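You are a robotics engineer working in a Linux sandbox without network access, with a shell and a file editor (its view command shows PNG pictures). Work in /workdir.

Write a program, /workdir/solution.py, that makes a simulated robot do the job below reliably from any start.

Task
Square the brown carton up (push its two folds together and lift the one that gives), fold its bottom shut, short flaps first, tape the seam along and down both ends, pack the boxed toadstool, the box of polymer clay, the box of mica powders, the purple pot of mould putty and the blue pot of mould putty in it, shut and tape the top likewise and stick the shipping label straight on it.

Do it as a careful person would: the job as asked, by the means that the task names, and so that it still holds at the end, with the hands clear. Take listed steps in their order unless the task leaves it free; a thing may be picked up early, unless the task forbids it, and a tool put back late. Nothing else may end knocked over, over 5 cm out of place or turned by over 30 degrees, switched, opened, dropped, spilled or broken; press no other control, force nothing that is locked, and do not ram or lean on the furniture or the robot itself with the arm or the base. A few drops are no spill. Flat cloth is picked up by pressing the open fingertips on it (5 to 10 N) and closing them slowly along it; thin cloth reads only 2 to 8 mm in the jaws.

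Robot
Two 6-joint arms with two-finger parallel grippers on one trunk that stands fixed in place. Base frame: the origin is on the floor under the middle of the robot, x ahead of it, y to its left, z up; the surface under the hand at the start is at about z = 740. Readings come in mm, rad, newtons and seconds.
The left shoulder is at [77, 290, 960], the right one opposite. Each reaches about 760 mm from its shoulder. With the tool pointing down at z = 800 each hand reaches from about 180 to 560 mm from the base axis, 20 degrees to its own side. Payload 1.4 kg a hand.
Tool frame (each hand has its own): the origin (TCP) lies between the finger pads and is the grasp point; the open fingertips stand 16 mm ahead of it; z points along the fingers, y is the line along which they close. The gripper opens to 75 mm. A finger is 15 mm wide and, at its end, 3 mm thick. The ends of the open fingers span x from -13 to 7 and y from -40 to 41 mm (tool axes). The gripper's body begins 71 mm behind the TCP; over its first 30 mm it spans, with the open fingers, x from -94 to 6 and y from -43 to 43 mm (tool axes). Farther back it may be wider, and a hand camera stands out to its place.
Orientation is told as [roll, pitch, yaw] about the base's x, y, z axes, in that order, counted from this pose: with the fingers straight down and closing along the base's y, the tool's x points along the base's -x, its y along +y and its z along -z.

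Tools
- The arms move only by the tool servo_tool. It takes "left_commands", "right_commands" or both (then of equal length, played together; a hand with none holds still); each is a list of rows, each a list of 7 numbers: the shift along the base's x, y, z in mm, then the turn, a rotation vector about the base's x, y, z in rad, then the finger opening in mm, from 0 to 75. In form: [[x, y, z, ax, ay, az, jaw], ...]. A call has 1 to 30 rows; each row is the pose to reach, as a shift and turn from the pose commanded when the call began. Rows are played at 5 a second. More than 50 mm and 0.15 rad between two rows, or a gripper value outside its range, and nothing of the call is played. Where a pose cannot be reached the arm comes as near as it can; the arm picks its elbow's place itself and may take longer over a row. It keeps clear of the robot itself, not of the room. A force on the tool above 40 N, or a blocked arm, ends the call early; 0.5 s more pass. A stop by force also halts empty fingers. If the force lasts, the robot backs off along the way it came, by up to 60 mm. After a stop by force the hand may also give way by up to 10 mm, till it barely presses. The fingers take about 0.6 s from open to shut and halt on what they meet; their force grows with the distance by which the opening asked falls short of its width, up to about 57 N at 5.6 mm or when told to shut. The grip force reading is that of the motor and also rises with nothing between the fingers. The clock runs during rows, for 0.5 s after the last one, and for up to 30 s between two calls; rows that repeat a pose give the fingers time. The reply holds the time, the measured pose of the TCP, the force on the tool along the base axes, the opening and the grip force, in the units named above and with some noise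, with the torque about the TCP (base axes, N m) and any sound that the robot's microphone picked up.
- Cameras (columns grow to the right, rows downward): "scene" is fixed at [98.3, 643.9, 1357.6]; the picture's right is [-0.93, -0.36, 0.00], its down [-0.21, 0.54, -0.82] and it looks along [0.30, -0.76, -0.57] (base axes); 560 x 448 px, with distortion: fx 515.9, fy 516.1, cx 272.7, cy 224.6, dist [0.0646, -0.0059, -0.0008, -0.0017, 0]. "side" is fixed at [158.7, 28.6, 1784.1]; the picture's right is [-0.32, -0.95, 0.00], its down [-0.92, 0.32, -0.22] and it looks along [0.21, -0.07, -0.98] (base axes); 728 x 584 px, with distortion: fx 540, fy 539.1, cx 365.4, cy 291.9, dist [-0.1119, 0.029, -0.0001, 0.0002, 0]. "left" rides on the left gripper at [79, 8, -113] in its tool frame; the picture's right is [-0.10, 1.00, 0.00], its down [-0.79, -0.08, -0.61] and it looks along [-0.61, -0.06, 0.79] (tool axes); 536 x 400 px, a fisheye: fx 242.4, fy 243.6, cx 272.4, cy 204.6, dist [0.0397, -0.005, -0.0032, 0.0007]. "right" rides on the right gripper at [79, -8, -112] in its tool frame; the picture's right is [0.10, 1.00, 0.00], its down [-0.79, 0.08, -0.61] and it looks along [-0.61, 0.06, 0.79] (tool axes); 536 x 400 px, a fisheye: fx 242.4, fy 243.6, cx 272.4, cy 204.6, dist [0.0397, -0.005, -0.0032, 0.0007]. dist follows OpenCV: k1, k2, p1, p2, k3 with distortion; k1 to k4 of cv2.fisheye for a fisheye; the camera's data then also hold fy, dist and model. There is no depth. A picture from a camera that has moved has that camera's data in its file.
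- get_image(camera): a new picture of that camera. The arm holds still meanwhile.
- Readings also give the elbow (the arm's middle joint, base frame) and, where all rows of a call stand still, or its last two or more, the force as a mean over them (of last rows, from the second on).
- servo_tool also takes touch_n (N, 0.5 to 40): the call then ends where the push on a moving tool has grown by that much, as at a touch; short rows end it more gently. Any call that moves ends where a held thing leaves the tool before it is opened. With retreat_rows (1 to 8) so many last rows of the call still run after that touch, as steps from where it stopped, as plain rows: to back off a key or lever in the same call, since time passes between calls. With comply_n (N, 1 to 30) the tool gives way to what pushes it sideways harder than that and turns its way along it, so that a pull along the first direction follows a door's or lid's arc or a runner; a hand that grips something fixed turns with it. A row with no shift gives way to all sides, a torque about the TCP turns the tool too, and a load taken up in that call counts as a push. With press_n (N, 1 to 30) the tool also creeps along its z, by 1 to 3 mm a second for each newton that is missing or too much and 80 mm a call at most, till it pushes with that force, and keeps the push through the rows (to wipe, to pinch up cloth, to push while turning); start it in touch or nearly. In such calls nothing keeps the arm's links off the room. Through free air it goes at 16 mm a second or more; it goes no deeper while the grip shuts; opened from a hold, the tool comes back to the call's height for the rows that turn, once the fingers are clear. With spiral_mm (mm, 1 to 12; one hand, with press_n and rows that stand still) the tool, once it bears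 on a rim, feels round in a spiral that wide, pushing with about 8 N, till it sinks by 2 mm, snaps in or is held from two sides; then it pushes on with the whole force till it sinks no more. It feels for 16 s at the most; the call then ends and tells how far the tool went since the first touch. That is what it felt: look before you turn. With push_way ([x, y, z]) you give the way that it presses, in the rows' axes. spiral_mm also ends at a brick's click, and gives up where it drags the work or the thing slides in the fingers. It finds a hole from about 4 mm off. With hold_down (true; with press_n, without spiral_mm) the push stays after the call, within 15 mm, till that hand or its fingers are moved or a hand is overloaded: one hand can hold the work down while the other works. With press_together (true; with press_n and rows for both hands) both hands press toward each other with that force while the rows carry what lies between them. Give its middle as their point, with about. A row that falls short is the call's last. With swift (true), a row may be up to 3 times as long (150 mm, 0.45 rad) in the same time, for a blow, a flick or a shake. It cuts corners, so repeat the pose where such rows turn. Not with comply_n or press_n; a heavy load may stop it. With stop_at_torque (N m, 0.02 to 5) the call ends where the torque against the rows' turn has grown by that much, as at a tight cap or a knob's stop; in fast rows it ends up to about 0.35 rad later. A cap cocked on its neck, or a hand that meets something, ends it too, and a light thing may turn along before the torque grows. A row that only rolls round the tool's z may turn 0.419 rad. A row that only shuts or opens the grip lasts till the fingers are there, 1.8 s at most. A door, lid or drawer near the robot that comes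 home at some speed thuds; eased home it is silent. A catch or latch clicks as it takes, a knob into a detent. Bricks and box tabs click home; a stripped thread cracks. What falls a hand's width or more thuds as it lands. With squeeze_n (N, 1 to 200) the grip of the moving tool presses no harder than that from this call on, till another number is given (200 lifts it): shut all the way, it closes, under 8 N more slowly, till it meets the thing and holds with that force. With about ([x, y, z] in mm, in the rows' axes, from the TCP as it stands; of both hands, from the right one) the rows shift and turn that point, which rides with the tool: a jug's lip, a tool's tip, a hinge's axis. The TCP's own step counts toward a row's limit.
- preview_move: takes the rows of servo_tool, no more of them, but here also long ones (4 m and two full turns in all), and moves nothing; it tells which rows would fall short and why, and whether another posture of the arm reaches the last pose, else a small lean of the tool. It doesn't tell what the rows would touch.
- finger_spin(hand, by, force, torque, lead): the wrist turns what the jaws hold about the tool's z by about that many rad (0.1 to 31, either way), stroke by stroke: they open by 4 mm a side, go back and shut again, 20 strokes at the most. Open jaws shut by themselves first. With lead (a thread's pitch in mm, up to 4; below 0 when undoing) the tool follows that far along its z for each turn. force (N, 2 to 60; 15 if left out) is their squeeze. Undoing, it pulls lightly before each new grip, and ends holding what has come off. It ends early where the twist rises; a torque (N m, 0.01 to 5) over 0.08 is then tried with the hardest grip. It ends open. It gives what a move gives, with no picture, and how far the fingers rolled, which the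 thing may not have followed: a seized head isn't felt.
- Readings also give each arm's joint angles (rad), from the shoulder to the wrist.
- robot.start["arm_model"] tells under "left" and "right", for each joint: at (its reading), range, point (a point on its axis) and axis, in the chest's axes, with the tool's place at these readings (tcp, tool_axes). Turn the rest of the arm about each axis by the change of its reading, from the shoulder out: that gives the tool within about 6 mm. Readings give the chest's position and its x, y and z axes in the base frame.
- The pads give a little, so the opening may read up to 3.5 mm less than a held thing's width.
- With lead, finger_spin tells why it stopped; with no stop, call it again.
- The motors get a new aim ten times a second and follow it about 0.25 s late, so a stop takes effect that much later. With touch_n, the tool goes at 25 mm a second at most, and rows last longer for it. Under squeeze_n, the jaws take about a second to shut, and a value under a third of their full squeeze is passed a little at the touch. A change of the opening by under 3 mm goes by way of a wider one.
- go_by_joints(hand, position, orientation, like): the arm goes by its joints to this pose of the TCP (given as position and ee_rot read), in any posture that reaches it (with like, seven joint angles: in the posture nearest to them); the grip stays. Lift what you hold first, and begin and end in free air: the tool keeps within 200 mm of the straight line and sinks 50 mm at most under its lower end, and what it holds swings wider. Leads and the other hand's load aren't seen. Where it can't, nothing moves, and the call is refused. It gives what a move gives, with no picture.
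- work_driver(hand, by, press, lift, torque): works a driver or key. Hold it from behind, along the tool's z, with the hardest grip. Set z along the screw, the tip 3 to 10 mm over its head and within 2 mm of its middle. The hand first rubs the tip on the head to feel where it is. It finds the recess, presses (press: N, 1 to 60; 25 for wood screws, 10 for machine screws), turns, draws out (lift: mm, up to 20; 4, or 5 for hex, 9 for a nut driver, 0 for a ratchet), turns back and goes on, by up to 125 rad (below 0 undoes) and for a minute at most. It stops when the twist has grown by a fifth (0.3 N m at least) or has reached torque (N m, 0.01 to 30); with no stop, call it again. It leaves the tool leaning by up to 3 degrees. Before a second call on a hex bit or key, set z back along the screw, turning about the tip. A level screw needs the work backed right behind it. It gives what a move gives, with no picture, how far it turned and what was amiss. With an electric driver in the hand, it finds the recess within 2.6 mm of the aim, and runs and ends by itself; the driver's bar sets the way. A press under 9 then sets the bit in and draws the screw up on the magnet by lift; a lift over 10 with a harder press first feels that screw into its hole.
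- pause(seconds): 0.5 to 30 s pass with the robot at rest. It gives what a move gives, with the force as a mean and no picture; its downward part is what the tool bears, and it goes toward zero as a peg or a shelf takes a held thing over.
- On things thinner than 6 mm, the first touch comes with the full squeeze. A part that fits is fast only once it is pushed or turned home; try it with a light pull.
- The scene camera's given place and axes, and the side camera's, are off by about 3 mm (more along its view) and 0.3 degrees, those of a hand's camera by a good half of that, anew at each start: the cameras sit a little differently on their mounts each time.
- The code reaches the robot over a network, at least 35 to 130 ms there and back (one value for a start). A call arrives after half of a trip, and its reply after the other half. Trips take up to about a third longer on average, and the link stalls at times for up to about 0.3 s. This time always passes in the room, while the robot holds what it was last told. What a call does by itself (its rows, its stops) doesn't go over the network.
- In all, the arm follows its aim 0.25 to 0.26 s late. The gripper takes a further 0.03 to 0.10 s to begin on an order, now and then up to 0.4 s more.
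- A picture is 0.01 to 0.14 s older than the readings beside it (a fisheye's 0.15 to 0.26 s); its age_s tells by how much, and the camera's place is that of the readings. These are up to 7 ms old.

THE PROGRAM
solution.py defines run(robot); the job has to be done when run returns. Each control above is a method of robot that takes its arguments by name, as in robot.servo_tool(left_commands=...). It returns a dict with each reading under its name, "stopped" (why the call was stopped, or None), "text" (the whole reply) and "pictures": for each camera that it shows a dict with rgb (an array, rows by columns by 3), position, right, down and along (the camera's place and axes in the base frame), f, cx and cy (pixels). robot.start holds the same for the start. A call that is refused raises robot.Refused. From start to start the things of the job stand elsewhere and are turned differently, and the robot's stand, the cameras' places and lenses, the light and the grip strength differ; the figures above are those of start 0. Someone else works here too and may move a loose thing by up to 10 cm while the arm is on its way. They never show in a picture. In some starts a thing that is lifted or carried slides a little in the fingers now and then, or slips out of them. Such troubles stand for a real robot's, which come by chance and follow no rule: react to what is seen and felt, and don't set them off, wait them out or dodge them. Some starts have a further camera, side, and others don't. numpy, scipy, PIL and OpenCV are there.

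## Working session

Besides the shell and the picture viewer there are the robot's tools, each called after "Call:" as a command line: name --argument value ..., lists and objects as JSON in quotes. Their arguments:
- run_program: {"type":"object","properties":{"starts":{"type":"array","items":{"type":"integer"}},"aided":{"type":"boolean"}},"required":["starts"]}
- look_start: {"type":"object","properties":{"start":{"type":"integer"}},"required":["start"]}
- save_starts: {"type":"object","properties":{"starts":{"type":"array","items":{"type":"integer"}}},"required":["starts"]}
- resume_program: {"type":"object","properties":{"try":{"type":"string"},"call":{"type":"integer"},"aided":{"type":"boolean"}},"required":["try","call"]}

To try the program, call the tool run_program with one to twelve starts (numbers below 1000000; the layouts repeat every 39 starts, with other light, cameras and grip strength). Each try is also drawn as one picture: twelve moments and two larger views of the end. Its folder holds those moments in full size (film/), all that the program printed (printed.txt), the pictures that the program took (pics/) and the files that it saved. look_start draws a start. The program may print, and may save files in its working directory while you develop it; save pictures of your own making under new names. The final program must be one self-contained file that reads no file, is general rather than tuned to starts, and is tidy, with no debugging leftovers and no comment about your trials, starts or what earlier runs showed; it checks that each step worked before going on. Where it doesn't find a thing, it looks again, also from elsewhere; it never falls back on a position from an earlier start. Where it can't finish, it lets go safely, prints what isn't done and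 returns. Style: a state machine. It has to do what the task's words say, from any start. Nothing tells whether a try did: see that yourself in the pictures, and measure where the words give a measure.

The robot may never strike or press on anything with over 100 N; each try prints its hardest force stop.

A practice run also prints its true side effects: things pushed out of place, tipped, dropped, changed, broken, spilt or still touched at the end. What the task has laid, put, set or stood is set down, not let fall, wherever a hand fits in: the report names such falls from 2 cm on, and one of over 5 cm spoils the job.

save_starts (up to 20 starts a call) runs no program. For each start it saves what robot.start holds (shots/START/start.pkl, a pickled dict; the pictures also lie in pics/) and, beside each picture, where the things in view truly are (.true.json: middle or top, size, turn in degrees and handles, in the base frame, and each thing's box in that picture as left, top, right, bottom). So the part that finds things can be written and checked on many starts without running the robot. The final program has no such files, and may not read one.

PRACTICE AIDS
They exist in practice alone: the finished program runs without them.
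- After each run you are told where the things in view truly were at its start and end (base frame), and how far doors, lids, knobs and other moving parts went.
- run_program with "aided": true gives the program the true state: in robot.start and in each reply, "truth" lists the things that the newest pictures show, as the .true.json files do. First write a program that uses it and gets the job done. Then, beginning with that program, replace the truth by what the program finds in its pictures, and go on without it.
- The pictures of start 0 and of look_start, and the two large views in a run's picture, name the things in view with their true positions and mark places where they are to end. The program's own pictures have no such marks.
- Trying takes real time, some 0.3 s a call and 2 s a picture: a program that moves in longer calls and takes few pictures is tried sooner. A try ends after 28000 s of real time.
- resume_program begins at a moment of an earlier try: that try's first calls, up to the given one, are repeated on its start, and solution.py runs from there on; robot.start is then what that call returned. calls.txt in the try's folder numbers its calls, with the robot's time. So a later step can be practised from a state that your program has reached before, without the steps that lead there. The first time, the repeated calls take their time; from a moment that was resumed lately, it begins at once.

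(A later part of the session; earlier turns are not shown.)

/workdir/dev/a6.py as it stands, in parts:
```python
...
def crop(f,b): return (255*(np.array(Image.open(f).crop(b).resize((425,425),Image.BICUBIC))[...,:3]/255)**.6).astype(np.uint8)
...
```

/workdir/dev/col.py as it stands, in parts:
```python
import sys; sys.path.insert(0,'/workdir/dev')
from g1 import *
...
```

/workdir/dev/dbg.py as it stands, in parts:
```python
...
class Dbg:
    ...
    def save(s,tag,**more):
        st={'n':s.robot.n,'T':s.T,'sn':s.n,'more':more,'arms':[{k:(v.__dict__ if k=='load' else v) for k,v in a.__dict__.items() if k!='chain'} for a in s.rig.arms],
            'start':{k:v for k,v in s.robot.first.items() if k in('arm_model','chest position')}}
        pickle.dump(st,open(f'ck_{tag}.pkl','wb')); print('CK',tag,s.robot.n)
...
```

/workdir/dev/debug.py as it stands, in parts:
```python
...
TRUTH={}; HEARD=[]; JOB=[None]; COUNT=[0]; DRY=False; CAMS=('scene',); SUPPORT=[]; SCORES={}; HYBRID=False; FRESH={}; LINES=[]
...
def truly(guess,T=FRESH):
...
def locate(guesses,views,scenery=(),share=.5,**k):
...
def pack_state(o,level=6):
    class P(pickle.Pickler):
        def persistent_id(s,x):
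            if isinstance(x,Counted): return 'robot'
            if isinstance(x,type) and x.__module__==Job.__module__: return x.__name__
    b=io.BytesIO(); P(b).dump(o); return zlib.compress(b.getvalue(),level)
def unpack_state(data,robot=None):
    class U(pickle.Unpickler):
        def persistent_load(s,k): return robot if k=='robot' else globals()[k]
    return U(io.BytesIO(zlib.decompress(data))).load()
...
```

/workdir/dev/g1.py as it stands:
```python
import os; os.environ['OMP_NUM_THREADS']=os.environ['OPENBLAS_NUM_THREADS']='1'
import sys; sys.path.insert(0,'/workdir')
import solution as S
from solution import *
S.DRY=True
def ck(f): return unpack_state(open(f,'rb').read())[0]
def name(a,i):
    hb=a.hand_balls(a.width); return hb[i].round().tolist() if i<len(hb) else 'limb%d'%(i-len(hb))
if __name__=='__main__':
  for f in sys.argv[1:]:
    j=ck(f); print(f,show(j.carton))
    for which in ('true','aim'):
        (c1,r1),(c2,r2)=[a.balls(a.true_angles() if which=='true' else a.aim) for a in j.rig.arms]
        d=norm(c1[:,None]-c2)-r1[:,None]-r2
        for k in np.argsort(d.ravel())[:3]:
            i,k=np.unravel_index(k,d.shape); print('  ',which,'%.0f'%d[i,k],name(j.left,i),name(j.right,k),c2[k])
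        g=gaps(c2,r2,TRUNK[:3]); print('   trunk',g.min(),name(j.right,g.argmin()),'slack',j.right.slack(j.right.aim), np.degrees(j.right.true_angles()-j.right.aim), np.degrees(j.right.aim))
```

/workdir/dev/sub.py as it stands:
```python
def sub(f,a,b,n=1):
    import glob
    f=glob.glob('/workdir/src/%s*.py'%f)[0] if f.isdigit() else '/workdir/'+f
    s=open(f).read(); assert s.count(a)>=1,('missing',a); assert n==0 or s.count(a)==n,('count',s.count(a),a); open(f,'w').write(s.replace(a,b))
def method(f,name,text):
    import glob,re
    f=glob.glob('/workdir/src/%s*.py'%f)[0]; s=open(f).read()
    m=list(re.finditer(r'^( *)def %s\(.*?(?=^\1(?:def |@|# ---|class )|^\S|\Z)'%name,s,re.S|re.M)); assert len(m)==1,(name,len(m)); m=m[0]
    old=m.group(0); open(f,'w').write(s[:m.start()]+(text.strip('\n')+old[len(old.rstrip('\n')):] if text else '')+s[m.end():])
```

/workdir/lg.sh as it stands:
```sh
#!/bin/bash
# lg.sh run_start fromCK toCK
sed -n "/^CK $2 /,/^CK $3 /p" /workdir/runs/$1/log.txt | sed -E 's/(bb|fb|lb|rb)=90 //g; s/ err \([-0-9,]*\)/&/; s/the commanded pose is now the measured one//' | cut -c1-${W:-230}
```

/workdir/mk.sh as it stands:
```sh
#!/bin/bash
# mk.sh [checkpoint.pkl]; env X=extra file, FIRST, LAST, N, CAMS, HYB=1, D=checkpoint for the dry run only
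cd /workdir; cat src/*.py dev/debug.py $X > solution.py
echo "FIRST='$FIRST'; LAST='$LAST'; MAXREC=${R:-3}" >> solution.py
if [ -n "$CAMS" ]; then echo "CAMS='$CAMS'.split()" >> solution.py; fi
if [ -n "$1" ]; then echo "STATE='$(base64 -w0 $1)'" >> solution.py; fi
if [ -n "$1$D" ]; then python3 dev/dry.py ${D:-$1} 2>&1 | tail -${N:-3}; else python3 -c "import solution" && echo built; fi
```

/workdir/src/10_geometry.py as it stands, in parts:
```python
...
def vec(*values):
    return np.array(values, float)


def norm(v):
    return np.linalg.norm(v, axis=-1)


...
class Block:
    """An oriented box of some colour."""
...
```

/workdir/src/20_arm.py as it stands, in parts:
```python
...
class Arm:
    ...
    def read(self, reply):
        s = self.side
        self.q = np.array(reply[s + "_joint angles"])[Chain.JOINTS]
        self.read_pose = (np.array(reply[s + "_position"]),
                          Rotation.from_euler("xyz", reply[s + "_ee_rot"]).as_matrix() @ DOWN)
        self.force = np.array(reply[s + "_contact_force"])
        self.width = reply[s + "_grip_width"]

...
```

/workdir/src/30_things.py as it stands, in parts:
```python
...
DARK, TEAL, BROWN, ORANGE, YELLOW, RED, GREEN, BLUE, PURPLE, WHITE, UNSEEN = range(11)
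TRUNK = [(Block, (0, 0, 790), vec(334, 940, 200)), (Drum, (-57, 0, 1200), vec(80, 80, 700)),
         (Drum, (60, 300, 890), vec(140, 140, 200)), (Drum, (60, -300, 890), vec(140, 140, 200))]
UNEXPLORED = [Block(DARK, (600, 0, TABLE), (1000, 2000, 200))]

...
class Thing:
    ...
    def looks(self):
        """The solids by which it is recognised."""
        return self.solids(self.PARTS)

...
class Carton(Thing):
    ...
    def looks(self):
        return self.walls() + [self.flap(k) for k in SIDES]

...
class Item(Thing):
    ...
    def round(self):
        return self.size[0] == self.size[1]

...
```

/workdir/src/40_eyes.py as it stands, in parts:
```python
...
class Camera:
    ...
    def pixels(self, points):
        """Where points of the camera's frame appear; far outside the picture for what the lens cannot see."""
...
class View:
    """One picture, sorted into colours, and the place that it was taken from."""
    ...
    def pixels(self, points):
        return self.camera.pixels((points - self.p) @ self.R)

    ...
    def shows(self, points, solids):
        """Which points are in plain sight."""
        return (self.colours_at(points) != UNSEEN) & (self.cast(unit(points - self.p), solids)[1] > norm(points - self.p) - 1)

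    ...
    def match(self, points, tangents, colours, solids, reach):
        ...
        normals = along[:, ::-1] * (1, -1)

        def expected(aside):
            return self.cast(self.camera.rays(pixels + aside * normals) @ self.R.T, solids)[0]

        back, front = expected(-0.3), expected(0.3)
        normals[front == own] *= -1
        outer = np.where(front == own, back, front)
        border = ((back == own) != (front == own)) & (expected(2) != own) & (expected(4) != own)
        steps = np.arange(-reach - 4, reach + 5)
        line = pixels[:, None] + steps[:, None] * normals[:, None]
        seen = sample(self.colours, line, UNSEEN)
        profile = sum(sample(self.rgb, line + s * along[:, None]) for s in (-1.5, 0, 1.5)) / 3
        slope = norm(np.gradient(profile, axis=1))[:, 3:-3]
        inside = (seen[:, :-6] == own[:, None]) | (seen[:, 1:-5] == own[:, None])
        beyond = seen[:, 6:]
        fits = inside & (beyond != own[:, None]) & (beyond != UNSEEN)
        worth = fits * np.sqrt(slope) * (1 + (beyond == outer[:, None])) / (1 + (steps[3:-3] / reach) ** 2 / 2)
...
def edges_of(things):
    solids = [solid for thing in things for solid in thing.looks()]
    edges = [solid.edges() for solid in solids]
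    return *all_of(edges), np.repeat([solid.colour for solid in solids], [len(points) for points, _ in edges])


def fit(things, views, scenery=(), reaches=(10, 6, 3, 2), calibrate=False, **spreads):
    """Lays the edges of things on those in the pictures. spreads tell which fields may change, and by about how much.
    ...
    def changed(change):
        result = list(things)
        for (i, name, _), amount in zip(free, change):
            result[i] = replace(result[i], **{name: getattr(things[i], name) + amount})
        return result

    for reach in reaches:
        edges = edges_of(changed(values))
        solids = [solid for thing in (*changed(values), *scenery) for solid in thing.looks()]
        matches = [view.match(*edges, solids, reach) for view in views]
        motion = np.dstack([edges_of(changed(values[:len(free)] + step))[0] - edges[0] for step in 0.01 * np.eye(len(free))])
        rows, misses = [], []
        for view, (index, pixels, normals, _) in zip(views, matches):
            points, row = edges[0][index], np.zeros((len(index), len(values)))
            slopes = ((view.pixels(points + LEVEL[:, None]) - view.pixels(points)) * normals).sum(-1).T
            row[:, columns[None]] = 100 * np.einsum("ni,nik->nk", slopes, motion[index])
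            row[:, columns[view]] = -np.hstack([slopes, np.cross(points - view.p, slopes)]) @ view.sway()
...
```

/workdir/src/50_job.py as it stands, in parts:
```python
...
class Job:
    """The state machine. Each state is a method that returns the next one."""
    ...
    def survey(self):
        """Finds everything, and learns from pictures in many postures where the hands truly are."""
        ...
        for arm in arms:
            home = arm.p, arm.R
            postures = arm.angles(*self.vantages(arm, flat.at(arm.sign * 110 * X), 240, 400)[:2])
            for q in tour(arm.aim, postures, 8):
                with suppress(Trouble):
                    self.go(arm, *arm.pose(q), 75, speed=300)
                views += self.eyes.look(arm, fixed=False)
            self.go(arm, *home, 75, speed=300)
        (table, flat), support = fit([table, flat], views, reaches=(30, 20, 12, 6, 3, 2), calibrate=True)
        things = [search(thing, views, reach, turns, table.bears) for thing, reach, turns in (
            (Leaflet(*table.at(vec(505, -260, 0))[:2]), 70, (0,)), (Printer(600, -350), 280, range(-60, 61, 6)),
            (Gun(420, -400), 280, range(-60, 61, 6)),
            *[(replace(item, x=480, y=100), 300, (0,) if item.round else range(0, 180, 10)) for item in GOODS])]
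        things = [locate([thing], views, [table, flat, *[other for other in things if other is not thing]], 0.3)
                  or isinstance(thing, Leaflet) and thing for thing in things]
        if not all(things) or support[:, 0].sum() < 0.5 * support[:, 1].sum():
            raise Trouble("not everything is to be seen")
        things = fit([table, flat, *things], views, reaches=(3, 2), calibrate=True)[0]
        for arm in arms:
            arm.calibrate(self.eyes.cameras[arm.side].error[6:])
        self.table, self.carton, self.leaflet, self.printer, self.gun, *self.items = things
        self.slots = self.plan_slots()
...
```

View /tmp/a.png

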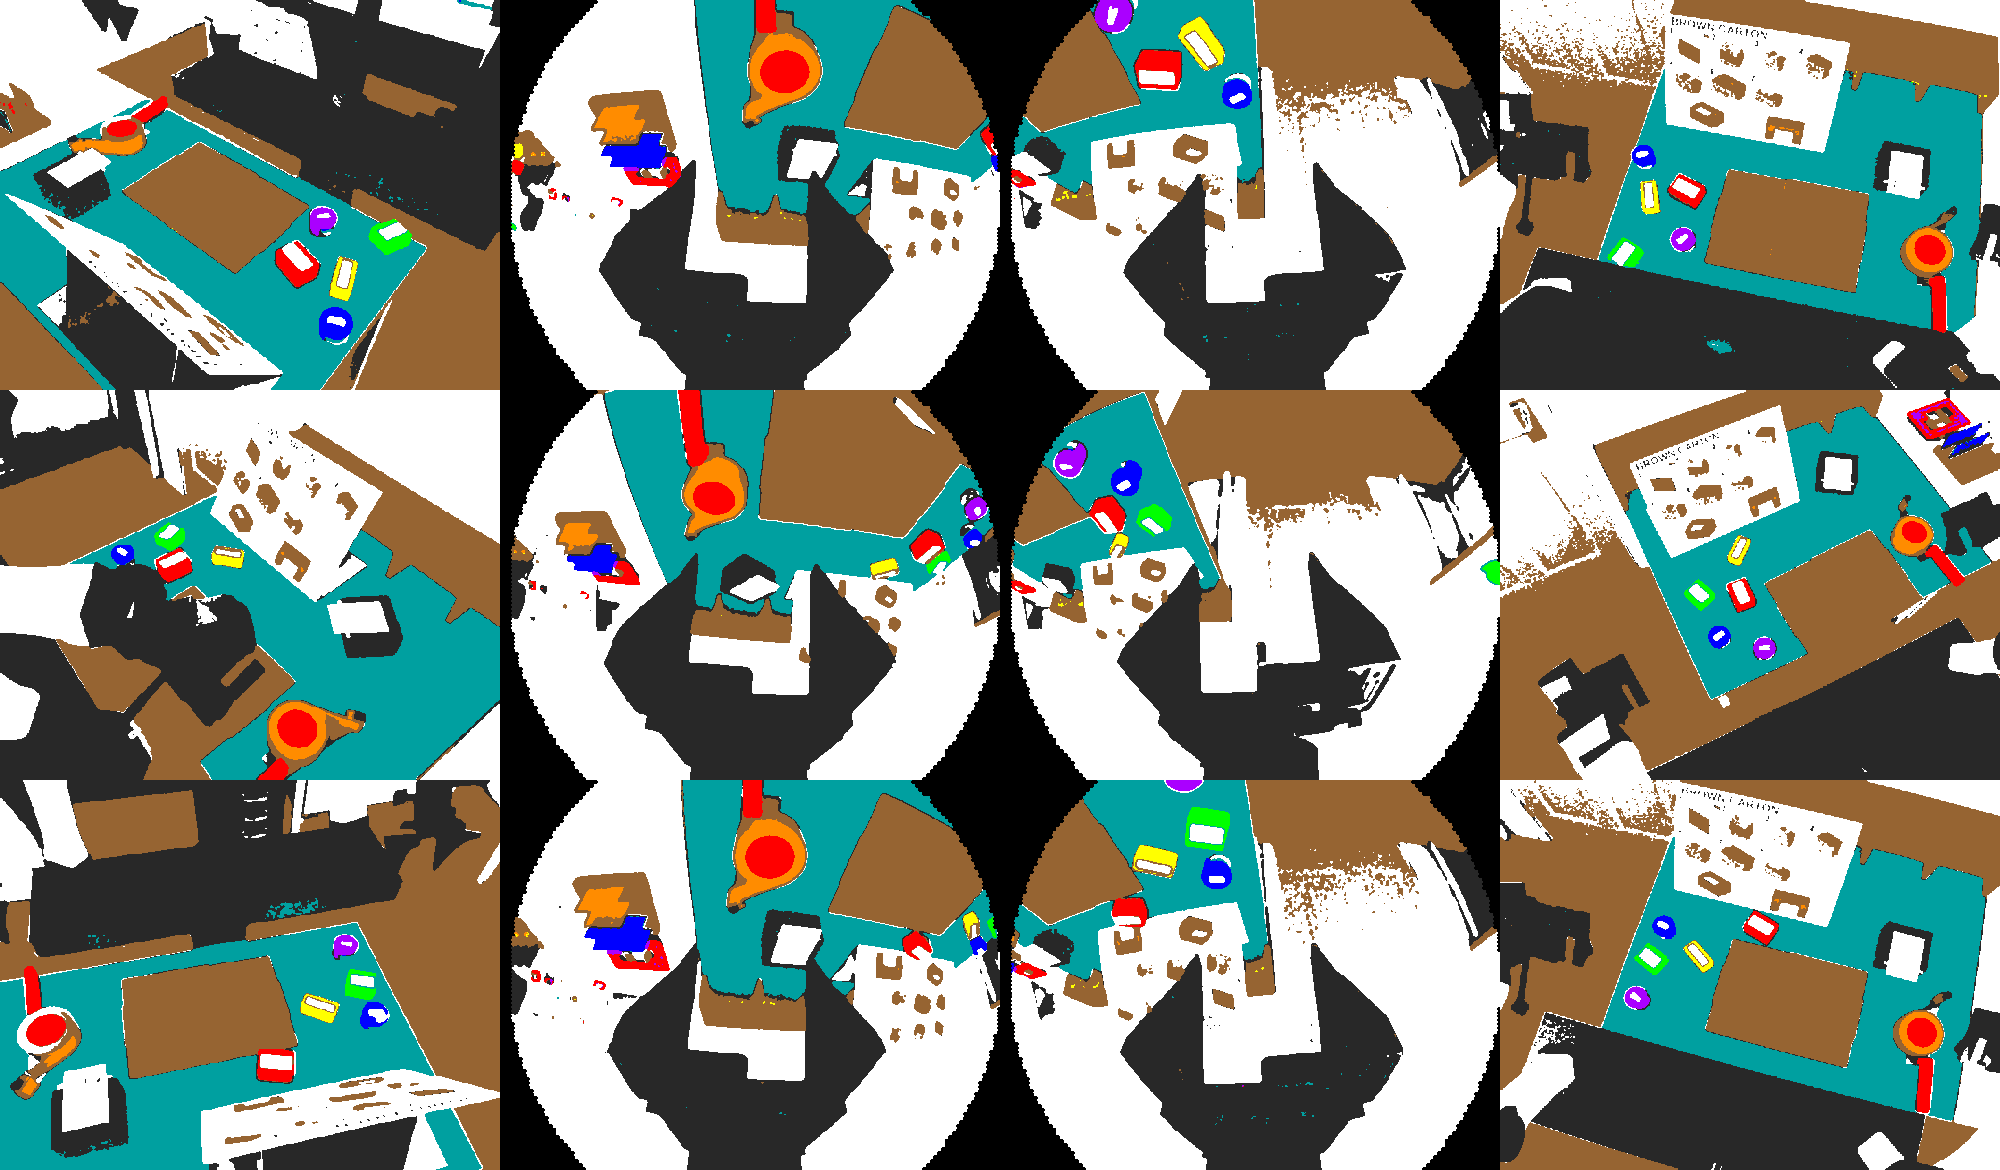

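```bash
cd /workdir && cat >> dev/debug.py <<'E'
def presurvey(job,views):
    if not DRY: open('pre.pkl','wb').write(pack_state((job,[v.raw for v in views],TRUTH),1))
E
python3 - <<'E'
import sys; sys.path.insert(0,'/workdir/dev')
from sub import *
sub('50','''        (table, flat), support = fit([table, flat], views, reaches=(30''','''        presurvey(self, views)  # DEBUG
        (table, flat), support = fit([table, flat], views, reaches=(30''')
E
LAST=park_gun R=0 ./mk.sh; ls runs/*/survey.pkl | wc -l; ls runs/*/survey.pkl | sed -E 's/runs\///; s/_start/:/; s/\/.*//' | tr '\n' ' '
```

```text
built
69
059:0 059:1 059:15 059:17 059:2 059:6 065:0 065:1 065:12 065:17 065:3 065:6 069:0 069:1 069:2 069:4 069:5 069:6 069:7 069:8 075:0 075:1 075:10 075:2 075:4 075:5 075:7 075:9 079:0 079:11 079:13 079:15 079:17 079:3 079:6 079:8 085:0 085:10 085:12 085:15 085:17 085:2 085:3 085:4 085:5 085:6 085:7 085:8 087:20 087:21 087:22 087:23 087:24 087:25 087:26 087:27 087:28 087:30 087:31 088:32 088:33 088:35 088:37 088:38 088:45 088:46 088:54 088:56 088:68 
```

Call:
run_program --starts '[34,36,29]' --aided true

```text
start 34: the program ran to its end; ended at 114 s after 76 calls; force stops 0; side effects: none; picture: runs/089_start34/film.png
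truly, at the start (base frame, mm): brown carton middle [355.0, -15.0, 742.0], turned -90.0 degrees; boxed toadstool middle [393.0, 170.0, 761.0], turned 73.0 degrees; brown carton inside top [310.0, -15.0, 818.0], turned -90.0 degrees; box of polymer clay middle [205.0, 271.0, 757.0], turned 159.0 degrees; box of mica powders middle [360.0, 256.0, 756.0], turned -159.0 degrees; pot of mould putty middle [267.0, 145.0, 761.0], turned -128.0 degrees; pot of mould putty middle [461.0, 301.0, 761.0], turned -155.0 degrees; shipping label middle [525.0, -335.0, 815.0], turned -90.0 degrees; brown carton back wall middle [355.0, -165.0, 751.0], turned to 178.0 degrees (shut 90.0, open 0.0); brown carton back bottom flap middle [266.0, -165.0, 751.0], turned to 0.0 degrees (shut 90.0, open 0.0); brown carton front bottom flap middle [266.0, -15.0, 742.0], turned to 0.0 degrees (shut 90.0, open 0.0); brown carton left wall middle [355.0, 15.0, 748.0], turned to 2.0 degrees (shut 90.0, open 0.0); brown carton left bottom flap middle [270.0, 15.0, 748.0], turned to 0.0 degrees (shut 90.0, open 0.0); brown carton back top flap middle [444.0, -165.0, 751.0], turned to 0.0 degrees (shut 90.0, open 0.0); brown carton front top flap middle [444.0, -15.0, 742.0], turned to 0.0 degrees (shut 90.0, open 0.0); brown carton left top flap middle [440.0, 15.0, 748.0], turned to 0.0 degrees (shut 90.0, open 0.0)
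truly, at the end (base frame, mm): brown carton middle [355.0, -15.0, 742.0], turned -90.0 degrees; boxed toadstool middle [393.0, 170.0, 761.0], turned 73.0 degrees; brown carton inside top [310.0, -15.0, 818.0], turned -90.0 degrees; box of polymer clay middle [205.0, 271.0, 757.0], turned 159.0 degrees; box of mica powders middle [360.0, 256.0, 756.0], turned -159.0 degrees; pot of mould putty middle [267.0, 145.0, 761.0], turned -128.0 degrees; pot of mould putty middle [461.0, 301.0, 761.0], turned -155.0 degrees; shipping label middle [525.0, -335.0, 815.0], turned -90.0 degrees; red tape gun middle [319.0, -428.0, 769.0], turned 6.0 degrees; brown carton right bottom flap middle [270.0, -195.0, 744.0], turned to -0.0 degrees (shut 90.0, open 0.0); label feeder middle [551.0, -335.0, 777.0], turned -90.0 degrees; brown carton right wall middle [355.0, -195.0, 744.0], turned to 2.0 degrees (shut 90.0, open 0.0); short wall middle [445.0, -725.0, 785.0], turned -90.0 degrees; brown carton back bottom flap middle [266.0, -165.0, 751.0], turned to 0.0 degrees (shut 90.0, open 0.0); brown carton back wall middle [355.0, -165.0, 751.0], turned to 178.0 degrees (shut 90.0, open 0.0); brown carton right top flap middle [440.0, -195.0, 744.0], turned to -0.0 degrees (shut 90.0, open 0.0)
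truly, parts that move: brown carton back wall turns from 90 (shut) to 0 (open) degrees: 178 at the start, 178 to 178 on the way, 178 at the end; brown carton back bottom flap turns from 90 (shut) to 0 (open) degrees: 0 at the start, 0 to 0 on the way, 0 at the end; brown carton front bottom flap turns from 90 (shut) to 0 (open) degrees: 0 at the start, 0 to 0 on the way, 0 at the end; brown carton left wall turns from 90 (shut) to 0 (open) degrees: 2 at the start, 2 to 2 on the way, 2 at the end; brown carton left bottom flap turns from 90 (shut) to 0 (open) degrees: 0 at the start, 0 to 0 on the way, 0 at the end; brown carton back top flap turns from 90 (shut) to 0 (open) degrees: 0 at the start, 0 to 0 on the way, 0 at the end; brown carton front top flap turns from 90 (shut) to 0 (open) degrees: 0 at the start, 0 to 0 on the way, 0 at the end; brown carton left top flap turns from 90 (shut) to 0 (open) degrees: 0 at the start, 0 to 0 on the way, 0 at the end

start 36: the program ran to its end; ended at 123 s after 80 calls; force stops 0; side effects: none; picture: runs/089_start36/film.png
truly, at the start (base frame, mm): brown carton middle [373.0, -182.0, 742.0], turned -87.0 degrees; boxed toadstool middle [483.0, 1.0, 761.0], turned -3.0 degrees; brown carton inside top [329.0, -185.0, 818.0], turned -87.0 degrees; box of polymer clay middle [534.0, 100.0, 757.0], turned -160.0 degrees; box of mica powders middle [612.0, -55.0, 756.0], turned 131.0 degrees; pot of mould putty middle [321.0, 14.0, 761.0], turned -24.0 degrees; pot of mould putty middle [399.0, 102.0, 761.0], turned 14.0 degrees; shipping label middle [693.0, -413.0, 815.0], turned -124.0 degrees; brown carton back wall middle [381.0, -332.0, 751.0], turned to 178.0 degrees (shut 90.0,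 open 0.0); brown carton back bottom flap middle [292.0, -337.0, 751.0], turned to 0.0 degrees (shut 90.0, open 0.0); brown carton right wall middle [382.0, -362.0, 744.0], turned to 2.0 degrees (shut 90.0, open 0.0); brown carton right bottom flap middle [297.0, -366.0, 744.0], turned to -0.0 degrees (shut 90.0, open 0.0); brown carton front bottom flap middle [285.0, -187.0, 742.0], turned to 0.0 degrees (shut 90.0, open 0.0); brown carton back top flap middle [469.0, -328.0, 751.0], turned to 0.0 degrees (shut 90.0, open 0.0); brown carton left wall middle [372.0, -152.0, 748.0], turned to 2.0 degrees (shut 90.0, open 0.0); brown carton left bottom flap middle [287.0, -157.0, 748.0], turned to 0.0 degrees (shut 90.0, open 0.0)
truly, at the end (base frame, mm): brown carton middle [373.0, -182.0, 742.0], turned -87.0 degrees; boxed toadstool middle [483.0, 1.0, 761.0], turned -3.0 degrees; brown carton inside top [329.0, -185.0, 818.0], turned -87.0 degrees; box of polymer clay middle [534.0, 100.0, 757.0], turned -160.0 degrees; box of mica powders middle [612.0, -55.0, 756.0], turned 131.0 degrees; pot of mould putty middle [321.0, 14.0, 761.0], turned -24.0 degrees; pot of mould putty middle [399.0, 102.0, 761.0], turned 14.0 degrees; shipping label middle [693.0, -413.0, 815.0], turned -124.0 degrees; brown carton right bottom flap middle [297.0, -366.0, 744.0], turned to -0.0 degrees (shut 90.0, open 0.0); brown carton back bottom flap middle [292.0, -337.0, 751.0], turned to 0.0 degrees (shut 90.0, open 0.0); red tape gun middle [398.0, -526.0, 769.0], turned 4.0 degrees; brown carton right wall middle [382.0, -362.0, 744.0], turned to 2.0 degrees (shut 90.0, open 0.0); brown carton back wall middle [381.0, -332.0, 751.0], turned to 178.0 degrees (shut 90.0, open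 0.0); brown carton right top flap middle [467.0, -358.0, 744.0], turned to -0.0 degrees (shut 90.0, open 0.0); brown carton back top flap middle [469.0, -328.0, 751.0], turned to 0.0 degrees (shut 90.0, open 0.0); brown carton front bottom flap middle [285.0, -187.0, 742.0], turned to 0.0 degrees (shut 90.0, open 0.0)
truly, parts that move: brown carton back wall turns from 90 (shut) to 0 (open) degrees: 178 at the start, 178 to 178 on the way, 178 at the end; brown carton back bottom flap turns from 90 (shut) to 0 (open) degrees: 0 at the start, 0 to 0 on the way, 0 at the end; brown carton right wall turns from 90 (shut) to 0 (open) degrees: 2 at the start, 2 to 2 on the way, 2 at the end; brown carton right bottom flap turns from 90 (shut) to 0 (open) degrees: -0 at the start, -0 to -0 on the way, -0 at the end; brown carton front bottom flap turns from 90 (shut) to 0 (open) degrees: 0 at the start, 0 to 0 on the way, 0 at the end; brown carton back top flap turns from 90 (shut) to 0 (open) degrees: 0 at the start, 0 to 0 on the way, 0 at the end; brown carton left wall turns from 90 (shut) to 0 (open) degrees: 2 at the start, 2 to 2 on the way, 2 at the end; brown carton left bottom flap turns from 90 (shut) to 0 (open) degrees: 0 at the start, 0 to 0 on the way, 0 at the end

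start 29: the program ran to its end; ended at 113 s after 78 calls; force stops 0; side effects: none; picture: runs/089_start29/film.png
truly, at the start (base frame, mm): brown carton middle [505.0, -165.0, 742.0], turned -90.0 degrees; boxed toadstool middle [475.0, 139.0, 761.0], turned -97.0 degrees; brown carton inside top [460.0, -165.0, 818.0], turned -90.0 degrees; box of polymer clay middle [381.0, 106.0, 757.0], turned -102.0 degrees; box of mica powders middle [529.0, 40.0, 756.0], turned -66.0 degrees; pot of mould putty middle [432.0, -3.0, 761.0], turned -177.0 degrees; pot of mould putty middle [597.0, 129.0, 761.0], turned -74.0 degrees; shipping label middle [675.0, -485.0, 815.0], turned -90.0 degrees; brown carton left bottom flap middle [420.0, -135.0, 748.0], turned to 0.0 degrees (shut 90.0, open 0.0); brown carton front bottom flap middle [416.0, -165.0, 742.0], turned to 0.0 degrees (shut 90.0, open 0.0); brown carton back bottom flap middle [416.0, -315.0, 751.0], turned to 0.0 degrees (shut 90.0, open 0.0); brown carton left wall middle [505.0, -135.0, 748.0], turned to 2.0 degrees (shut 90.0, open 0.0); brown carton back wall middle [505.0, -315.0, 751.0], turned to 178.0 degrees (shut 90.0, open 0.0); brown carton left top flap middle [590.0, -135.0, 748.0], turned to 0.0 degrees (shut 90.0, open 0.0); brown carton front top flap middle [594.0, -165.0, 742.0], turned to 0.0 degrees (shut 90.0, open 0.0); brown carton back top flap middle [594.0, -315.0, 751.0], turned to 0.0 degrees (shut 90.0, open 0.0)
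truly, at the end (base frame, mm): brown carton middle [505.0, -165.0, 742.0], turned -90.0 degrees; boxed toadstool middle [475.0, 139.0, 761.0], turned -97.0 degrees; brown carton inside top [460.0, -165.0, 818.0], turned -90.0 degrees; box of polymer clay middle [381.0, 106.0, 757.0], turned -102.0 degrees; box of mica powders middle [529.0, 40.0, 756.0], turned -66.0 degrees; pot of mould putty middle [432.0, -3.0, 761.0], turned -177.0 degrees; pot of mould putty middle [597.0, 129.0, 761.0], turned -74.0 degrees; shipping label middle [675.0, -485.0, 815.0], turned -90.0 degrees; brown carton right bottom flap middle [420.0, -345.0, 744.0], turned to -0.0 degrees (shut 90.0, open 0.0); brown carton back bottom flap middle [416.0, -315.0, 751.0], turned to 0.0 degrees (shut 90.0, open 0.0); red tape gun middle [469.0, -578.0, 769.0], turned 6.0 degrees; brown carton back wall middle [505.0, -315.0, 751.0], turned to 178.0 degrees (shut 90.0, open 0.0); brown carton front bottom flap middle [416.0, -165.0, 742.0], turned to 0.0 degrees (shut 90.0, open 0.0); brown carton back top flap middle [594.0, -315.0, 751.0], turned to 0.0 degrees (shut 90.0, open 0.0); brown carton left bottom flap middle [420.0, -135.0, 748.0], turned to 0.0 degrees (shut 90.0, open 0.0)
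truly, parts that move: brown carton left bottom flap turns from 90 (shut) to 0 (open) degrees: 0 at the start, 0 to 0 on the way, 0 at the end; brown carton front bottom flap turns from 90 (shut) to 0 (open) degrees: 0 at the start, 0 to 0 on the way, 0 at the end; brown carton back bottom flap turns from 90 (shut) to 0 (open) degrees: 0 at the start, 0 to 0 on the way, 0 at the end; brown carton left wall turns from 90 (shut) to 0 (open) degrees: 2 at the start, 2 to 2 on the way, 2 at the end; brown carton back wall turns from 90 (shut) to 0 (open) degrees: 178 at the start, 178 to 178 on the way, 178 at the end; brown carton left top flap turns from 90 (shut) to 0 (open) degrees: 0 at the start, 0 to 0 on the way, 0 at the end; brown carton front top flap turns from 90 (shut) to 0 (open) degrees: 0 at the start, 0 to 0 on the way, 0 at the end; brown carton back top flap turns from 90 (shut) to 0 (open) degrees: 0 at the start, 0 to 0 on the way, 0 at the end
```

```bash
cd /workdir && cat > dev/sv.py <<'E'
import sys; sys.path.insert(0,'/workdir/dev')
from g1 import *
import time
from PIL import Image
P=S._print
def replay(f,side=True):
    job,raw,T=unpack_state(open(f,'rb').read()); S.TRUTH.clear(); S.TRUTH.update(T); S.TRUTH.pop('gauge',0); S.LINES.clear()
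    for c in job.eyes.cameras.values(): c.error=0*c.error; c.light=vec(0,0,4.6); c.__dict__.update(EXTRA(c))
    groups=[raw[:4],raw[4:8]]+[[r] for r in raw[8:]]; V=[]
    def look(*a,**k):
        v=[View(*r) for r in groups.pop(0) if side or r[0].name!='side']; V.extend(v); return v
    job.eyes.look=look; job.go=lambda *a,**k:0; job.vantages=lambda arm,*a:(np.tile(arm.p,(3,1)),np.tile(arm.R,(3,1,1)),0); job.slots=None
    S.surveyed=lambda *a:0; S.RENDER=True; got=[]; _fit=S.fit
    def fit(things,*a,**k):
        r=_fit(things,*a,**k); got.append(r); return r
    S.fit=fit
    try: Job.survey(job); ok=True
    except Trouble as e: ok=False
    S.fit=_fit
    things={}
    for r in got: things.update({(type(t).__name__,t.name):t for t in r[0]})
    return job,V,ok,list(things.values())
EXTRA=lambda c:{}
def draw(V,things,idx):
    ims=[]
    for i in idx:
        v=V[i]; im=v.raw[1].copy(); pts=edges_of(things)[0]; pts=pts[v.shows(pts,[s for t in things for s in t.looks()])]
        for p in v.pixels(pts): cv2.circle(im,(int(round(p[0])),int(round(p[1]))),1,(255,0,255),-1)
        ims.append(cv2.resize(im[:290,50:486] if v.camera.arm else im,(560,380)))
    Image.fromarray(np.vstack([np.hstack(ims[i:i+3]) for i in range(0,len(ims),3)])).save('/tmp/a.png')
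if __name__=='__main__':
    for f in sys.argv[1:]:
        t0=time.time(); job,V,ok,things=replay(f,not os.environ.get('NOSIDE')); dt=time.time()-t0
        sup=S.fit(things,V,reaches=(2,))[1]; r=sup[:,0]/sup[:,1].clip(1); S.DRY=False
        E=[(t,truly(t,S.TRUTH)) for t in things]; S.DRY=True; d=np.array([(a.origin-b.origin)[:2] for a,b in E if b]).reshape(-1,2)
        sh=[int(a)/max(int(b),1)-2*int(c[:-1])/100 for a,b,c in (l.split('/') for l in S.LINES[-7:])]
        P(f[5:].split('/')[0].replace('_start',':'),'ok ' if ok else 'BAD','all %.2f worst %.2f'%(sup[:,0].sum()/sup[:,1].sum(),r.min()),'share %.2f'%min(sh),*(['bias (%.0f,%.0f) dev %.1f'%(*d.mean(0),norm(d-d.mean(0)).max())] if len(d) else []),'%ds'%dt)
        if os.environ.get('V'):
            P(' '.join('%s%d'%(v.camera.name[0],100*x) for v,x in zip(V,r))); P(*S.LINES)
            for c in job.eyes.cameras.values(): P(c.name,c.error/c.spread)
            draw(V,things,np.argsort(r)[:6])
E
V=1 python3 dev/sv.py runs/089_start34/pre.pkl runs/089_start29/pre.pkl runs/089_start36/pre.pkl
```

```text
089:34 BAD all 0.75 worst 0.33 share 0.27 bias (5,6) dev 2.0 13s
s74 r84 l80 s33 s74 r89 l81 s35 l88 l82 l85 l81 l71 l71 l83 l81 r81 r88 r90 r84 r78 r89 r92 r80
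507/709/0% 1479/1687/1% 696/1007/0% 174/357/11% 373/538/3% 291/428/5% 321/536/4% 169/281/8%
scene [-0.5  0.9  1.6 -1.3  0.1 -0.2]
right [ 0.9  0.7  1.2 -1.   1.2  0.7  0.1 -0.1  0.3  0.6  1.1  0.6  1.5  1.3 -0.4  0.6 -1.2]
left [-0.7  0.5 -1.7 -0.7  0.4  0.4 -0.3 -0.4 -0.4 -0.7 -0.7  1.2 -0.4  1.2  0.   0.4  0.2]
side [ 0.   0.6  0.2 -1.2 -1.2 -0.1]
089:29 ok  all 0.84 worst 0.75 share 0.39 bias (-3,-1) dev 1.1 15s
s83 r83 l78 s87 s80 r84 l76 s85 l82 l87 l89 l75 l84 l83 l83 l87 r89 r84 r86 r88 r92 r87 r84 r91
619/721/0% 1519/1602/0% 787/925/0% 364/495/5% 295/376/0% 350/514/0% 360/540/1% 170/361/4%
scene [ 0.2  0.3  0.5 -0.6 -0.2 -0.3]
right [ 0.3  1.8  0.3 -2.   0.7  0.4 -0.4  0.1 -0.3  0.8 -0.5 -0.3  0.7  0.  -0.2 -0.1 -0.7]
left [ 0.1  1.5  0.1 -1.5  0.3  0.2 -0.   0.   0.1  0.3 -0.3 -0.1  0.5  0.1  0.1  0.2 -0.8]
side [-0.4  0.4  0.6 -0.9 -0.6  0.3]
089:36 BAD all 0.73 worst 0.08 share 0.23 bias (-28,-5) dev 8.8 11s
s10 r78 l77 s82 s8 r77 l80 s84 l82 l77 l75 l71 l85 l76 l77 l77 r74 r88 r76 r85 r80 r74 r92 r81
465/576/4% 1217/1576/5% 803/1109/2% 234/383/14% 363/501/0% 291/493/8% 301/551/2% 190/422/11%
scene [ 1.6 -0.8  2.3  1.4  1.9 -2.4]
right [ 0.3  1.2  1.3 -0.9  0.7  0.3 -0.3  0.   0.5  0.9  0.9 -0.7 -1.8  0.6 -0.1  0.4 -1. ]
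left [ 1.   1.7 -0.7 -1.6  0.4 -0.1  0.7 -0.4  0.4 -0.5 -0.4  0.8 -2.3  0.4 -0.3  0.1 -0.4]
side [ 1.3  1.1  1.3 -3.2  2.7  3.1]
```

```bash
cd /workdir && python3 -c "
from PIL import Image
a=Image.open('/tmp/a.png').crop((0,0,1120,380)); a.save('/tmp/a36.png')"; V=1 python3 dev/sv.py runs/089_start34/pre.pkl >/dev/null; python3 -c "
from PIL import Image
a=Image.open('/tmp/a.png').crop((0,0,1120,760)); a.paste(Image.open('/tmp/a36.png'),(0,380)); a.save('/tmp/a.png')"
```

```text
(no output)
```

View /tmp/a.png

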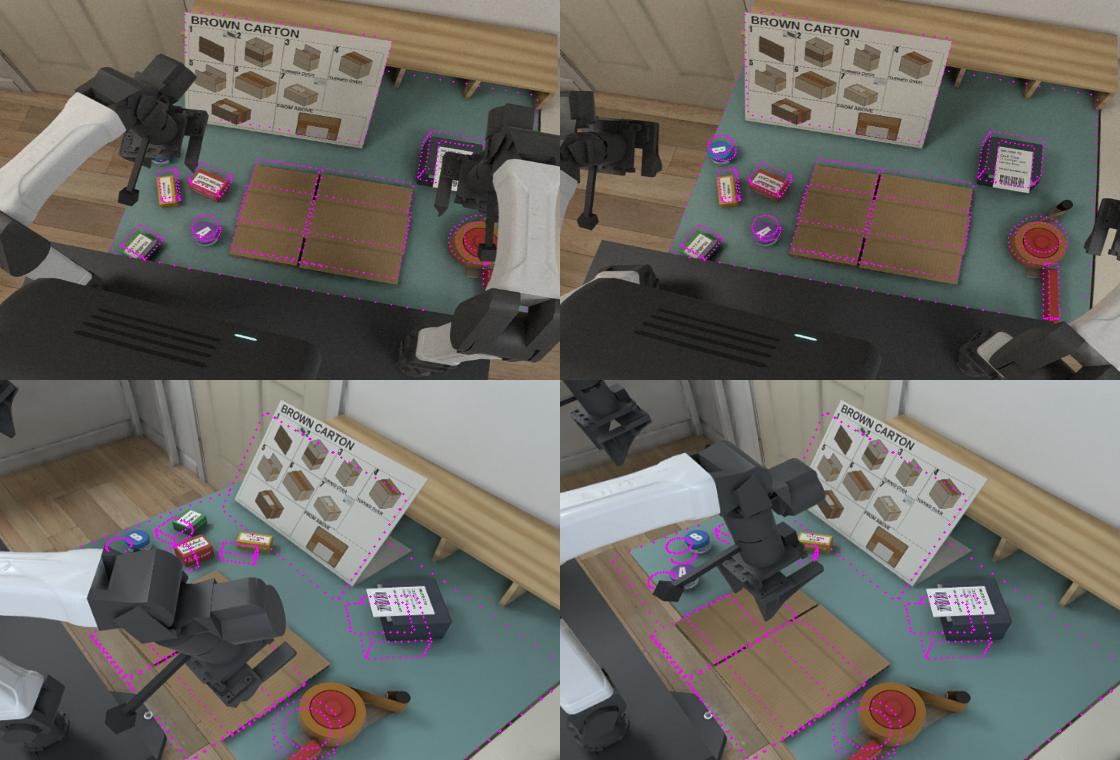

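```bash
cd /workdir && grep -n -A14 "def entry" src/10_geometry.py | head -40; python3 - <<'E'
import sys; sys.path.insert(0,'/workdir/dev')
from sub import *
sub('30','''UNEXPLORED =''','''STAND = Block(DARK, *TRUNK[0][1:])
UNEXPLORED =''')
sub('40','''        solids = [solid for thing in (*changed(values), *scenery) for solid in thing.looks()]''','''        solids = [solid for thing in (*changed(values), *scenery) for solid in thing.looks()] + [STAND]''')
sub('40','''        border = ((back == own) != (front == own)) & (expected(2) != own) & (expected(4) != own)
''','''        against_floor = (own == BROWN) & (expected(4) == UNSEEN) & (reach > 4)
        border = ((back == own) != (front == own)) & (expected(2) != own) & (expected(4) != own) & ~against_floor
''')
sub('50','''        (table, flat), support = fit([table, flat], views, reaches=(30, 20, 12, 6, 3, 2), calibrate=True)''','''        table, flat = fit([table, flat], views, reaches=(30, 20, 12, 6, 3), calibrate=True)[0]''')
sub('50','''        things = [locate([thing], views, [table, flat, *[other''','''        (table, flat, *things), support = fit([table, flat, *things], views, reaches=(20, 12, 6, 3), calibrate=True)
        things = [locate([thing], views, [table, flat, *[other''')
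E
./mk.sh; F="runs/089_start34/pre.pkl runs/089_start29/pre.pkl runs/089_start36/pre.pkl runs/088_start33/survey.pkl runs/088_start46/survey.pkl runs/088_start56/survey.pkl"; python3 dev/sv.py $F > /tmp/s1.txt & NOSIDE=1 python3 dev/sv.py $F > /tmp/s2.txt; wait; paste /tmp/s1.txt /tmp/s2.txt; grep -h -B1 "has moved" runs/088_*/log.txt | grep confirm | cut -c1-80
```

```text
180:    def entry(self, origin, rays):
181-        """How far rays from one origin go till they meet it."""
182-        middle, half = self.spans((origin - self.centre) @ self.axes, rays @ self.axes + 1e-9)
183-        first, last = (middle - half).max(-1), (middle + half).min(-1)
184-        return np.where((first < last) & (first > 0), first, np.inf)
185-
186-    def outline(self):
187-        points, tangents = [], []
188-        for axis, half in zip(np.eye(3), self.half):
189-            count = int(math.sqrt(half) * 1.3) * (half > 5)
190-            for corner in self.SIGNS[self.SIGNS @ axis < 0] * self.half:
191-                points.append(corner + np.outer((2 * np.arange(count) + 1) / max(count, 1) * half, axis))
192-                tangents.append(np.tile(axis, (count, 1)))
193-        return np.concatenate(points), np.concatenate(tangents)
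194-
built
089:34 ok  all 0.84 worst 0.76 share 0.55 bias (2,5) dev 0.9 15s	089:34 ok  all 0.84 worst 0.76 share 0.55 bias (3,4) dev 0.8 13s
089:29 ok  all 0.84 worst 0.75 share 0.39 bias (-2,-1) dev 1.1 14s	089:29 ok  all 0.84 worst 0.75 share 0.36 bias (-5,-2) dev 2.0 13s
089:36 ok  all 0.82 worst 0.75 share 0.50 bias (-2,1) dev 1.2 15s	089:36 ok  all 0.81 worst 0.74 share 0.47 bias (-3,-2) dev 2.4 12s
088:33 ok  all 0.82 worst 0.61 share 0.54 17s	088:33 ok  all 0.80 worst 0.60 share 0.50 15s
088:46 ok  all 0.82 worst 0.70 share 0.50 16s	088:46 ok  all 0.81 worst 0.70 share 0.51 17s
088:56 ok  all 0.82 worst 0.75 share 0.56 19s	088:56 ok  all 0.82 worst 0.75 share 0.54 16s
87 confirm purple - guess - err NONE 2/64/73% 
61 confirm clay - guess - err NONE 28/66/11% 
71 confirm clay (498,215,85) guess (-10,-10,-1,0) err - 48/73/15% 
81 confirm clay (497,214,87) guess (-9,-9,-3,0) err - 40/71/9% 
103 confirm powders - guess - err NONE 19/64/34% 
85 confirm purple - guess - err NONE 0/43/58% 
48 confirm carton - guess - err NONE 112/317/1% 
62 confirm carton - guess - err NONE 106/321/2% 
48 confirm carton r270(421,-129,119)c90[0,-2,-6,-6] guess (-10,14,12,-1,0,2,-8,-
86 confirm purple - guess - err NONE 0/35/88% 
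122 confirm purple - guess - err NONE 24/59/7% 
138 confirm blue - guess - err NONE 33/69/8% 
76 confirm toadstool - guess - err NONE 5/57/92% 
69 confirm blue - guess - err NONE 22/61/5% 
91 confirm blue - guess - err NONE 22/49/7% 
```

```bash
cd /workdir && ls && ls src dev && wc -l src/* && cat mk.sh final.sh sm.sh f.sh && ls runs | tail -30
```

```text
all.sh
dev
f.sh
final.sh
gp.sh
l.sh
lg.sh
lib0.py
mk.sh
old
pics
runs
shots
sm.sh
solution.py
src
start0
syn
dev:
a10.py
a11.py
a2.py
a3.py
a4.py
a5.py
a6.py
a7.py
a8.py
a9.py
b1.py
b2.py
b3.py
b4.py
c.py
cal2.py
cam.py
col.py
collect.py
dbg.py
debug.py
dry.py
e1.py
e10.py
e11.py
e12.py
e13.py
e14.py
e15.py
e16.py
e17.py
e18.py
e19.py
e2.py
e20.py
e21.py
e22.py
e23.py
e24.py
e25.py
e3.py
e4.py
e5.py
e6.py
e7.py
e8.py
e9.py
f1.py
f2.py
f3.py
g1.py
g2.py
g3.py
g4.py
g5.py
g6.py
gaphook.py
h1.py
h2.py
kin.py
ld.py
m.py
off.py
old_job.py
rig.py
slow.py
sub.py
sv.py
syn.py
true_eyes.py
x.py
x_label2.py

src:
10_geometry.py
20_arm.py
30_things.py
40_eyes.py
50_job.py
   240 src/10_geometry.py
   309 src/20_arm.py
   287 src/30_things.py
   333 src/40_eyes.py
   981 src/50_job.py
  2150 total
#!/bin/bash
# mk.sh [checkpoint.pkl]; env X=extra file, FIRST, LAST, N, CAMS, HYB=1, D=checkpoint for the dry run only
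cd /workdir; cat src/*.py dev/debug.py $X > solution.py
echo "FIRST='$FIRST'; LAST='$LAST'; MAXREC=${R:-3}" >> solution.py
if [ -n "$CAMS" ]; then echo "CAMS='$CAMS'.split()" >> solution.py; fi
if [ -n "$1" ]; then echo "STATE='$(base64 -w0 $1)'" >> solution.py; fi
if [ -n "$1$D" ]; then python3 dev/dry.py ${D:-$1} 2>&1 | tail -${N:-3}; else python3 -c "import solution" && echo built; fi
#!/bin/bash
cd /workdir; cat src/*.py | grep -v '# DEBUG$' > solution.py; python3 -c "import solution" && python3 -m pyflakes solution.py 2>/dev/null; wc -l solution.py
#!/bin/bash
# one-paragraph summary of each log
for d in /workdir/runs/$1*; do echo "== ${d##*/}"; grep -E "^CK|^[a-z_]+: |^Not done|^The job|^survey|tight" $d/log.txt | grep -v "tight fold_long" | sed -E 's/^CK ([0-9]+) (fold_)?([a-zA-Z_]+) t=.*/\3@\1/; s/^([a-z_]+: .*)/[[\1]]/; s/_flaps?@/@/; s/press_long/press/; s/(Not done.{30}).*/\1/' | tr -s ' \n' ' ' | cut -c1-1500; echo; done
#!/bin/bash
/workdir/lg.sh "$@" | sed -E 's/ guess / g/; s/ err \([-0-9,]*\)//; s/; *$//' | grep -v -E "tight|^[0-9]+ recover (clay|toad|pow|purple|blue).*[0-9]%* *$" | sed -E "s/\('(move|play|follow)', [0-9]+\),? ?//g; s/stopped in rstopped.*//" | cut -c1-${W:-190}
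085_start7
085_start8
086_start0
087_start20
087_start21
087_start22
087_start23
087_start24
087_start25
087_start26
087_start27
087_start28
087_start29
087_start30
087_start31
088_start32
088_start33
088_start34
088_start35
088_start36
088_start37
088_start38
088_start45
088_start46
088_start54
088_start56
088_start68
089_start29
089_start34
089_start36
```

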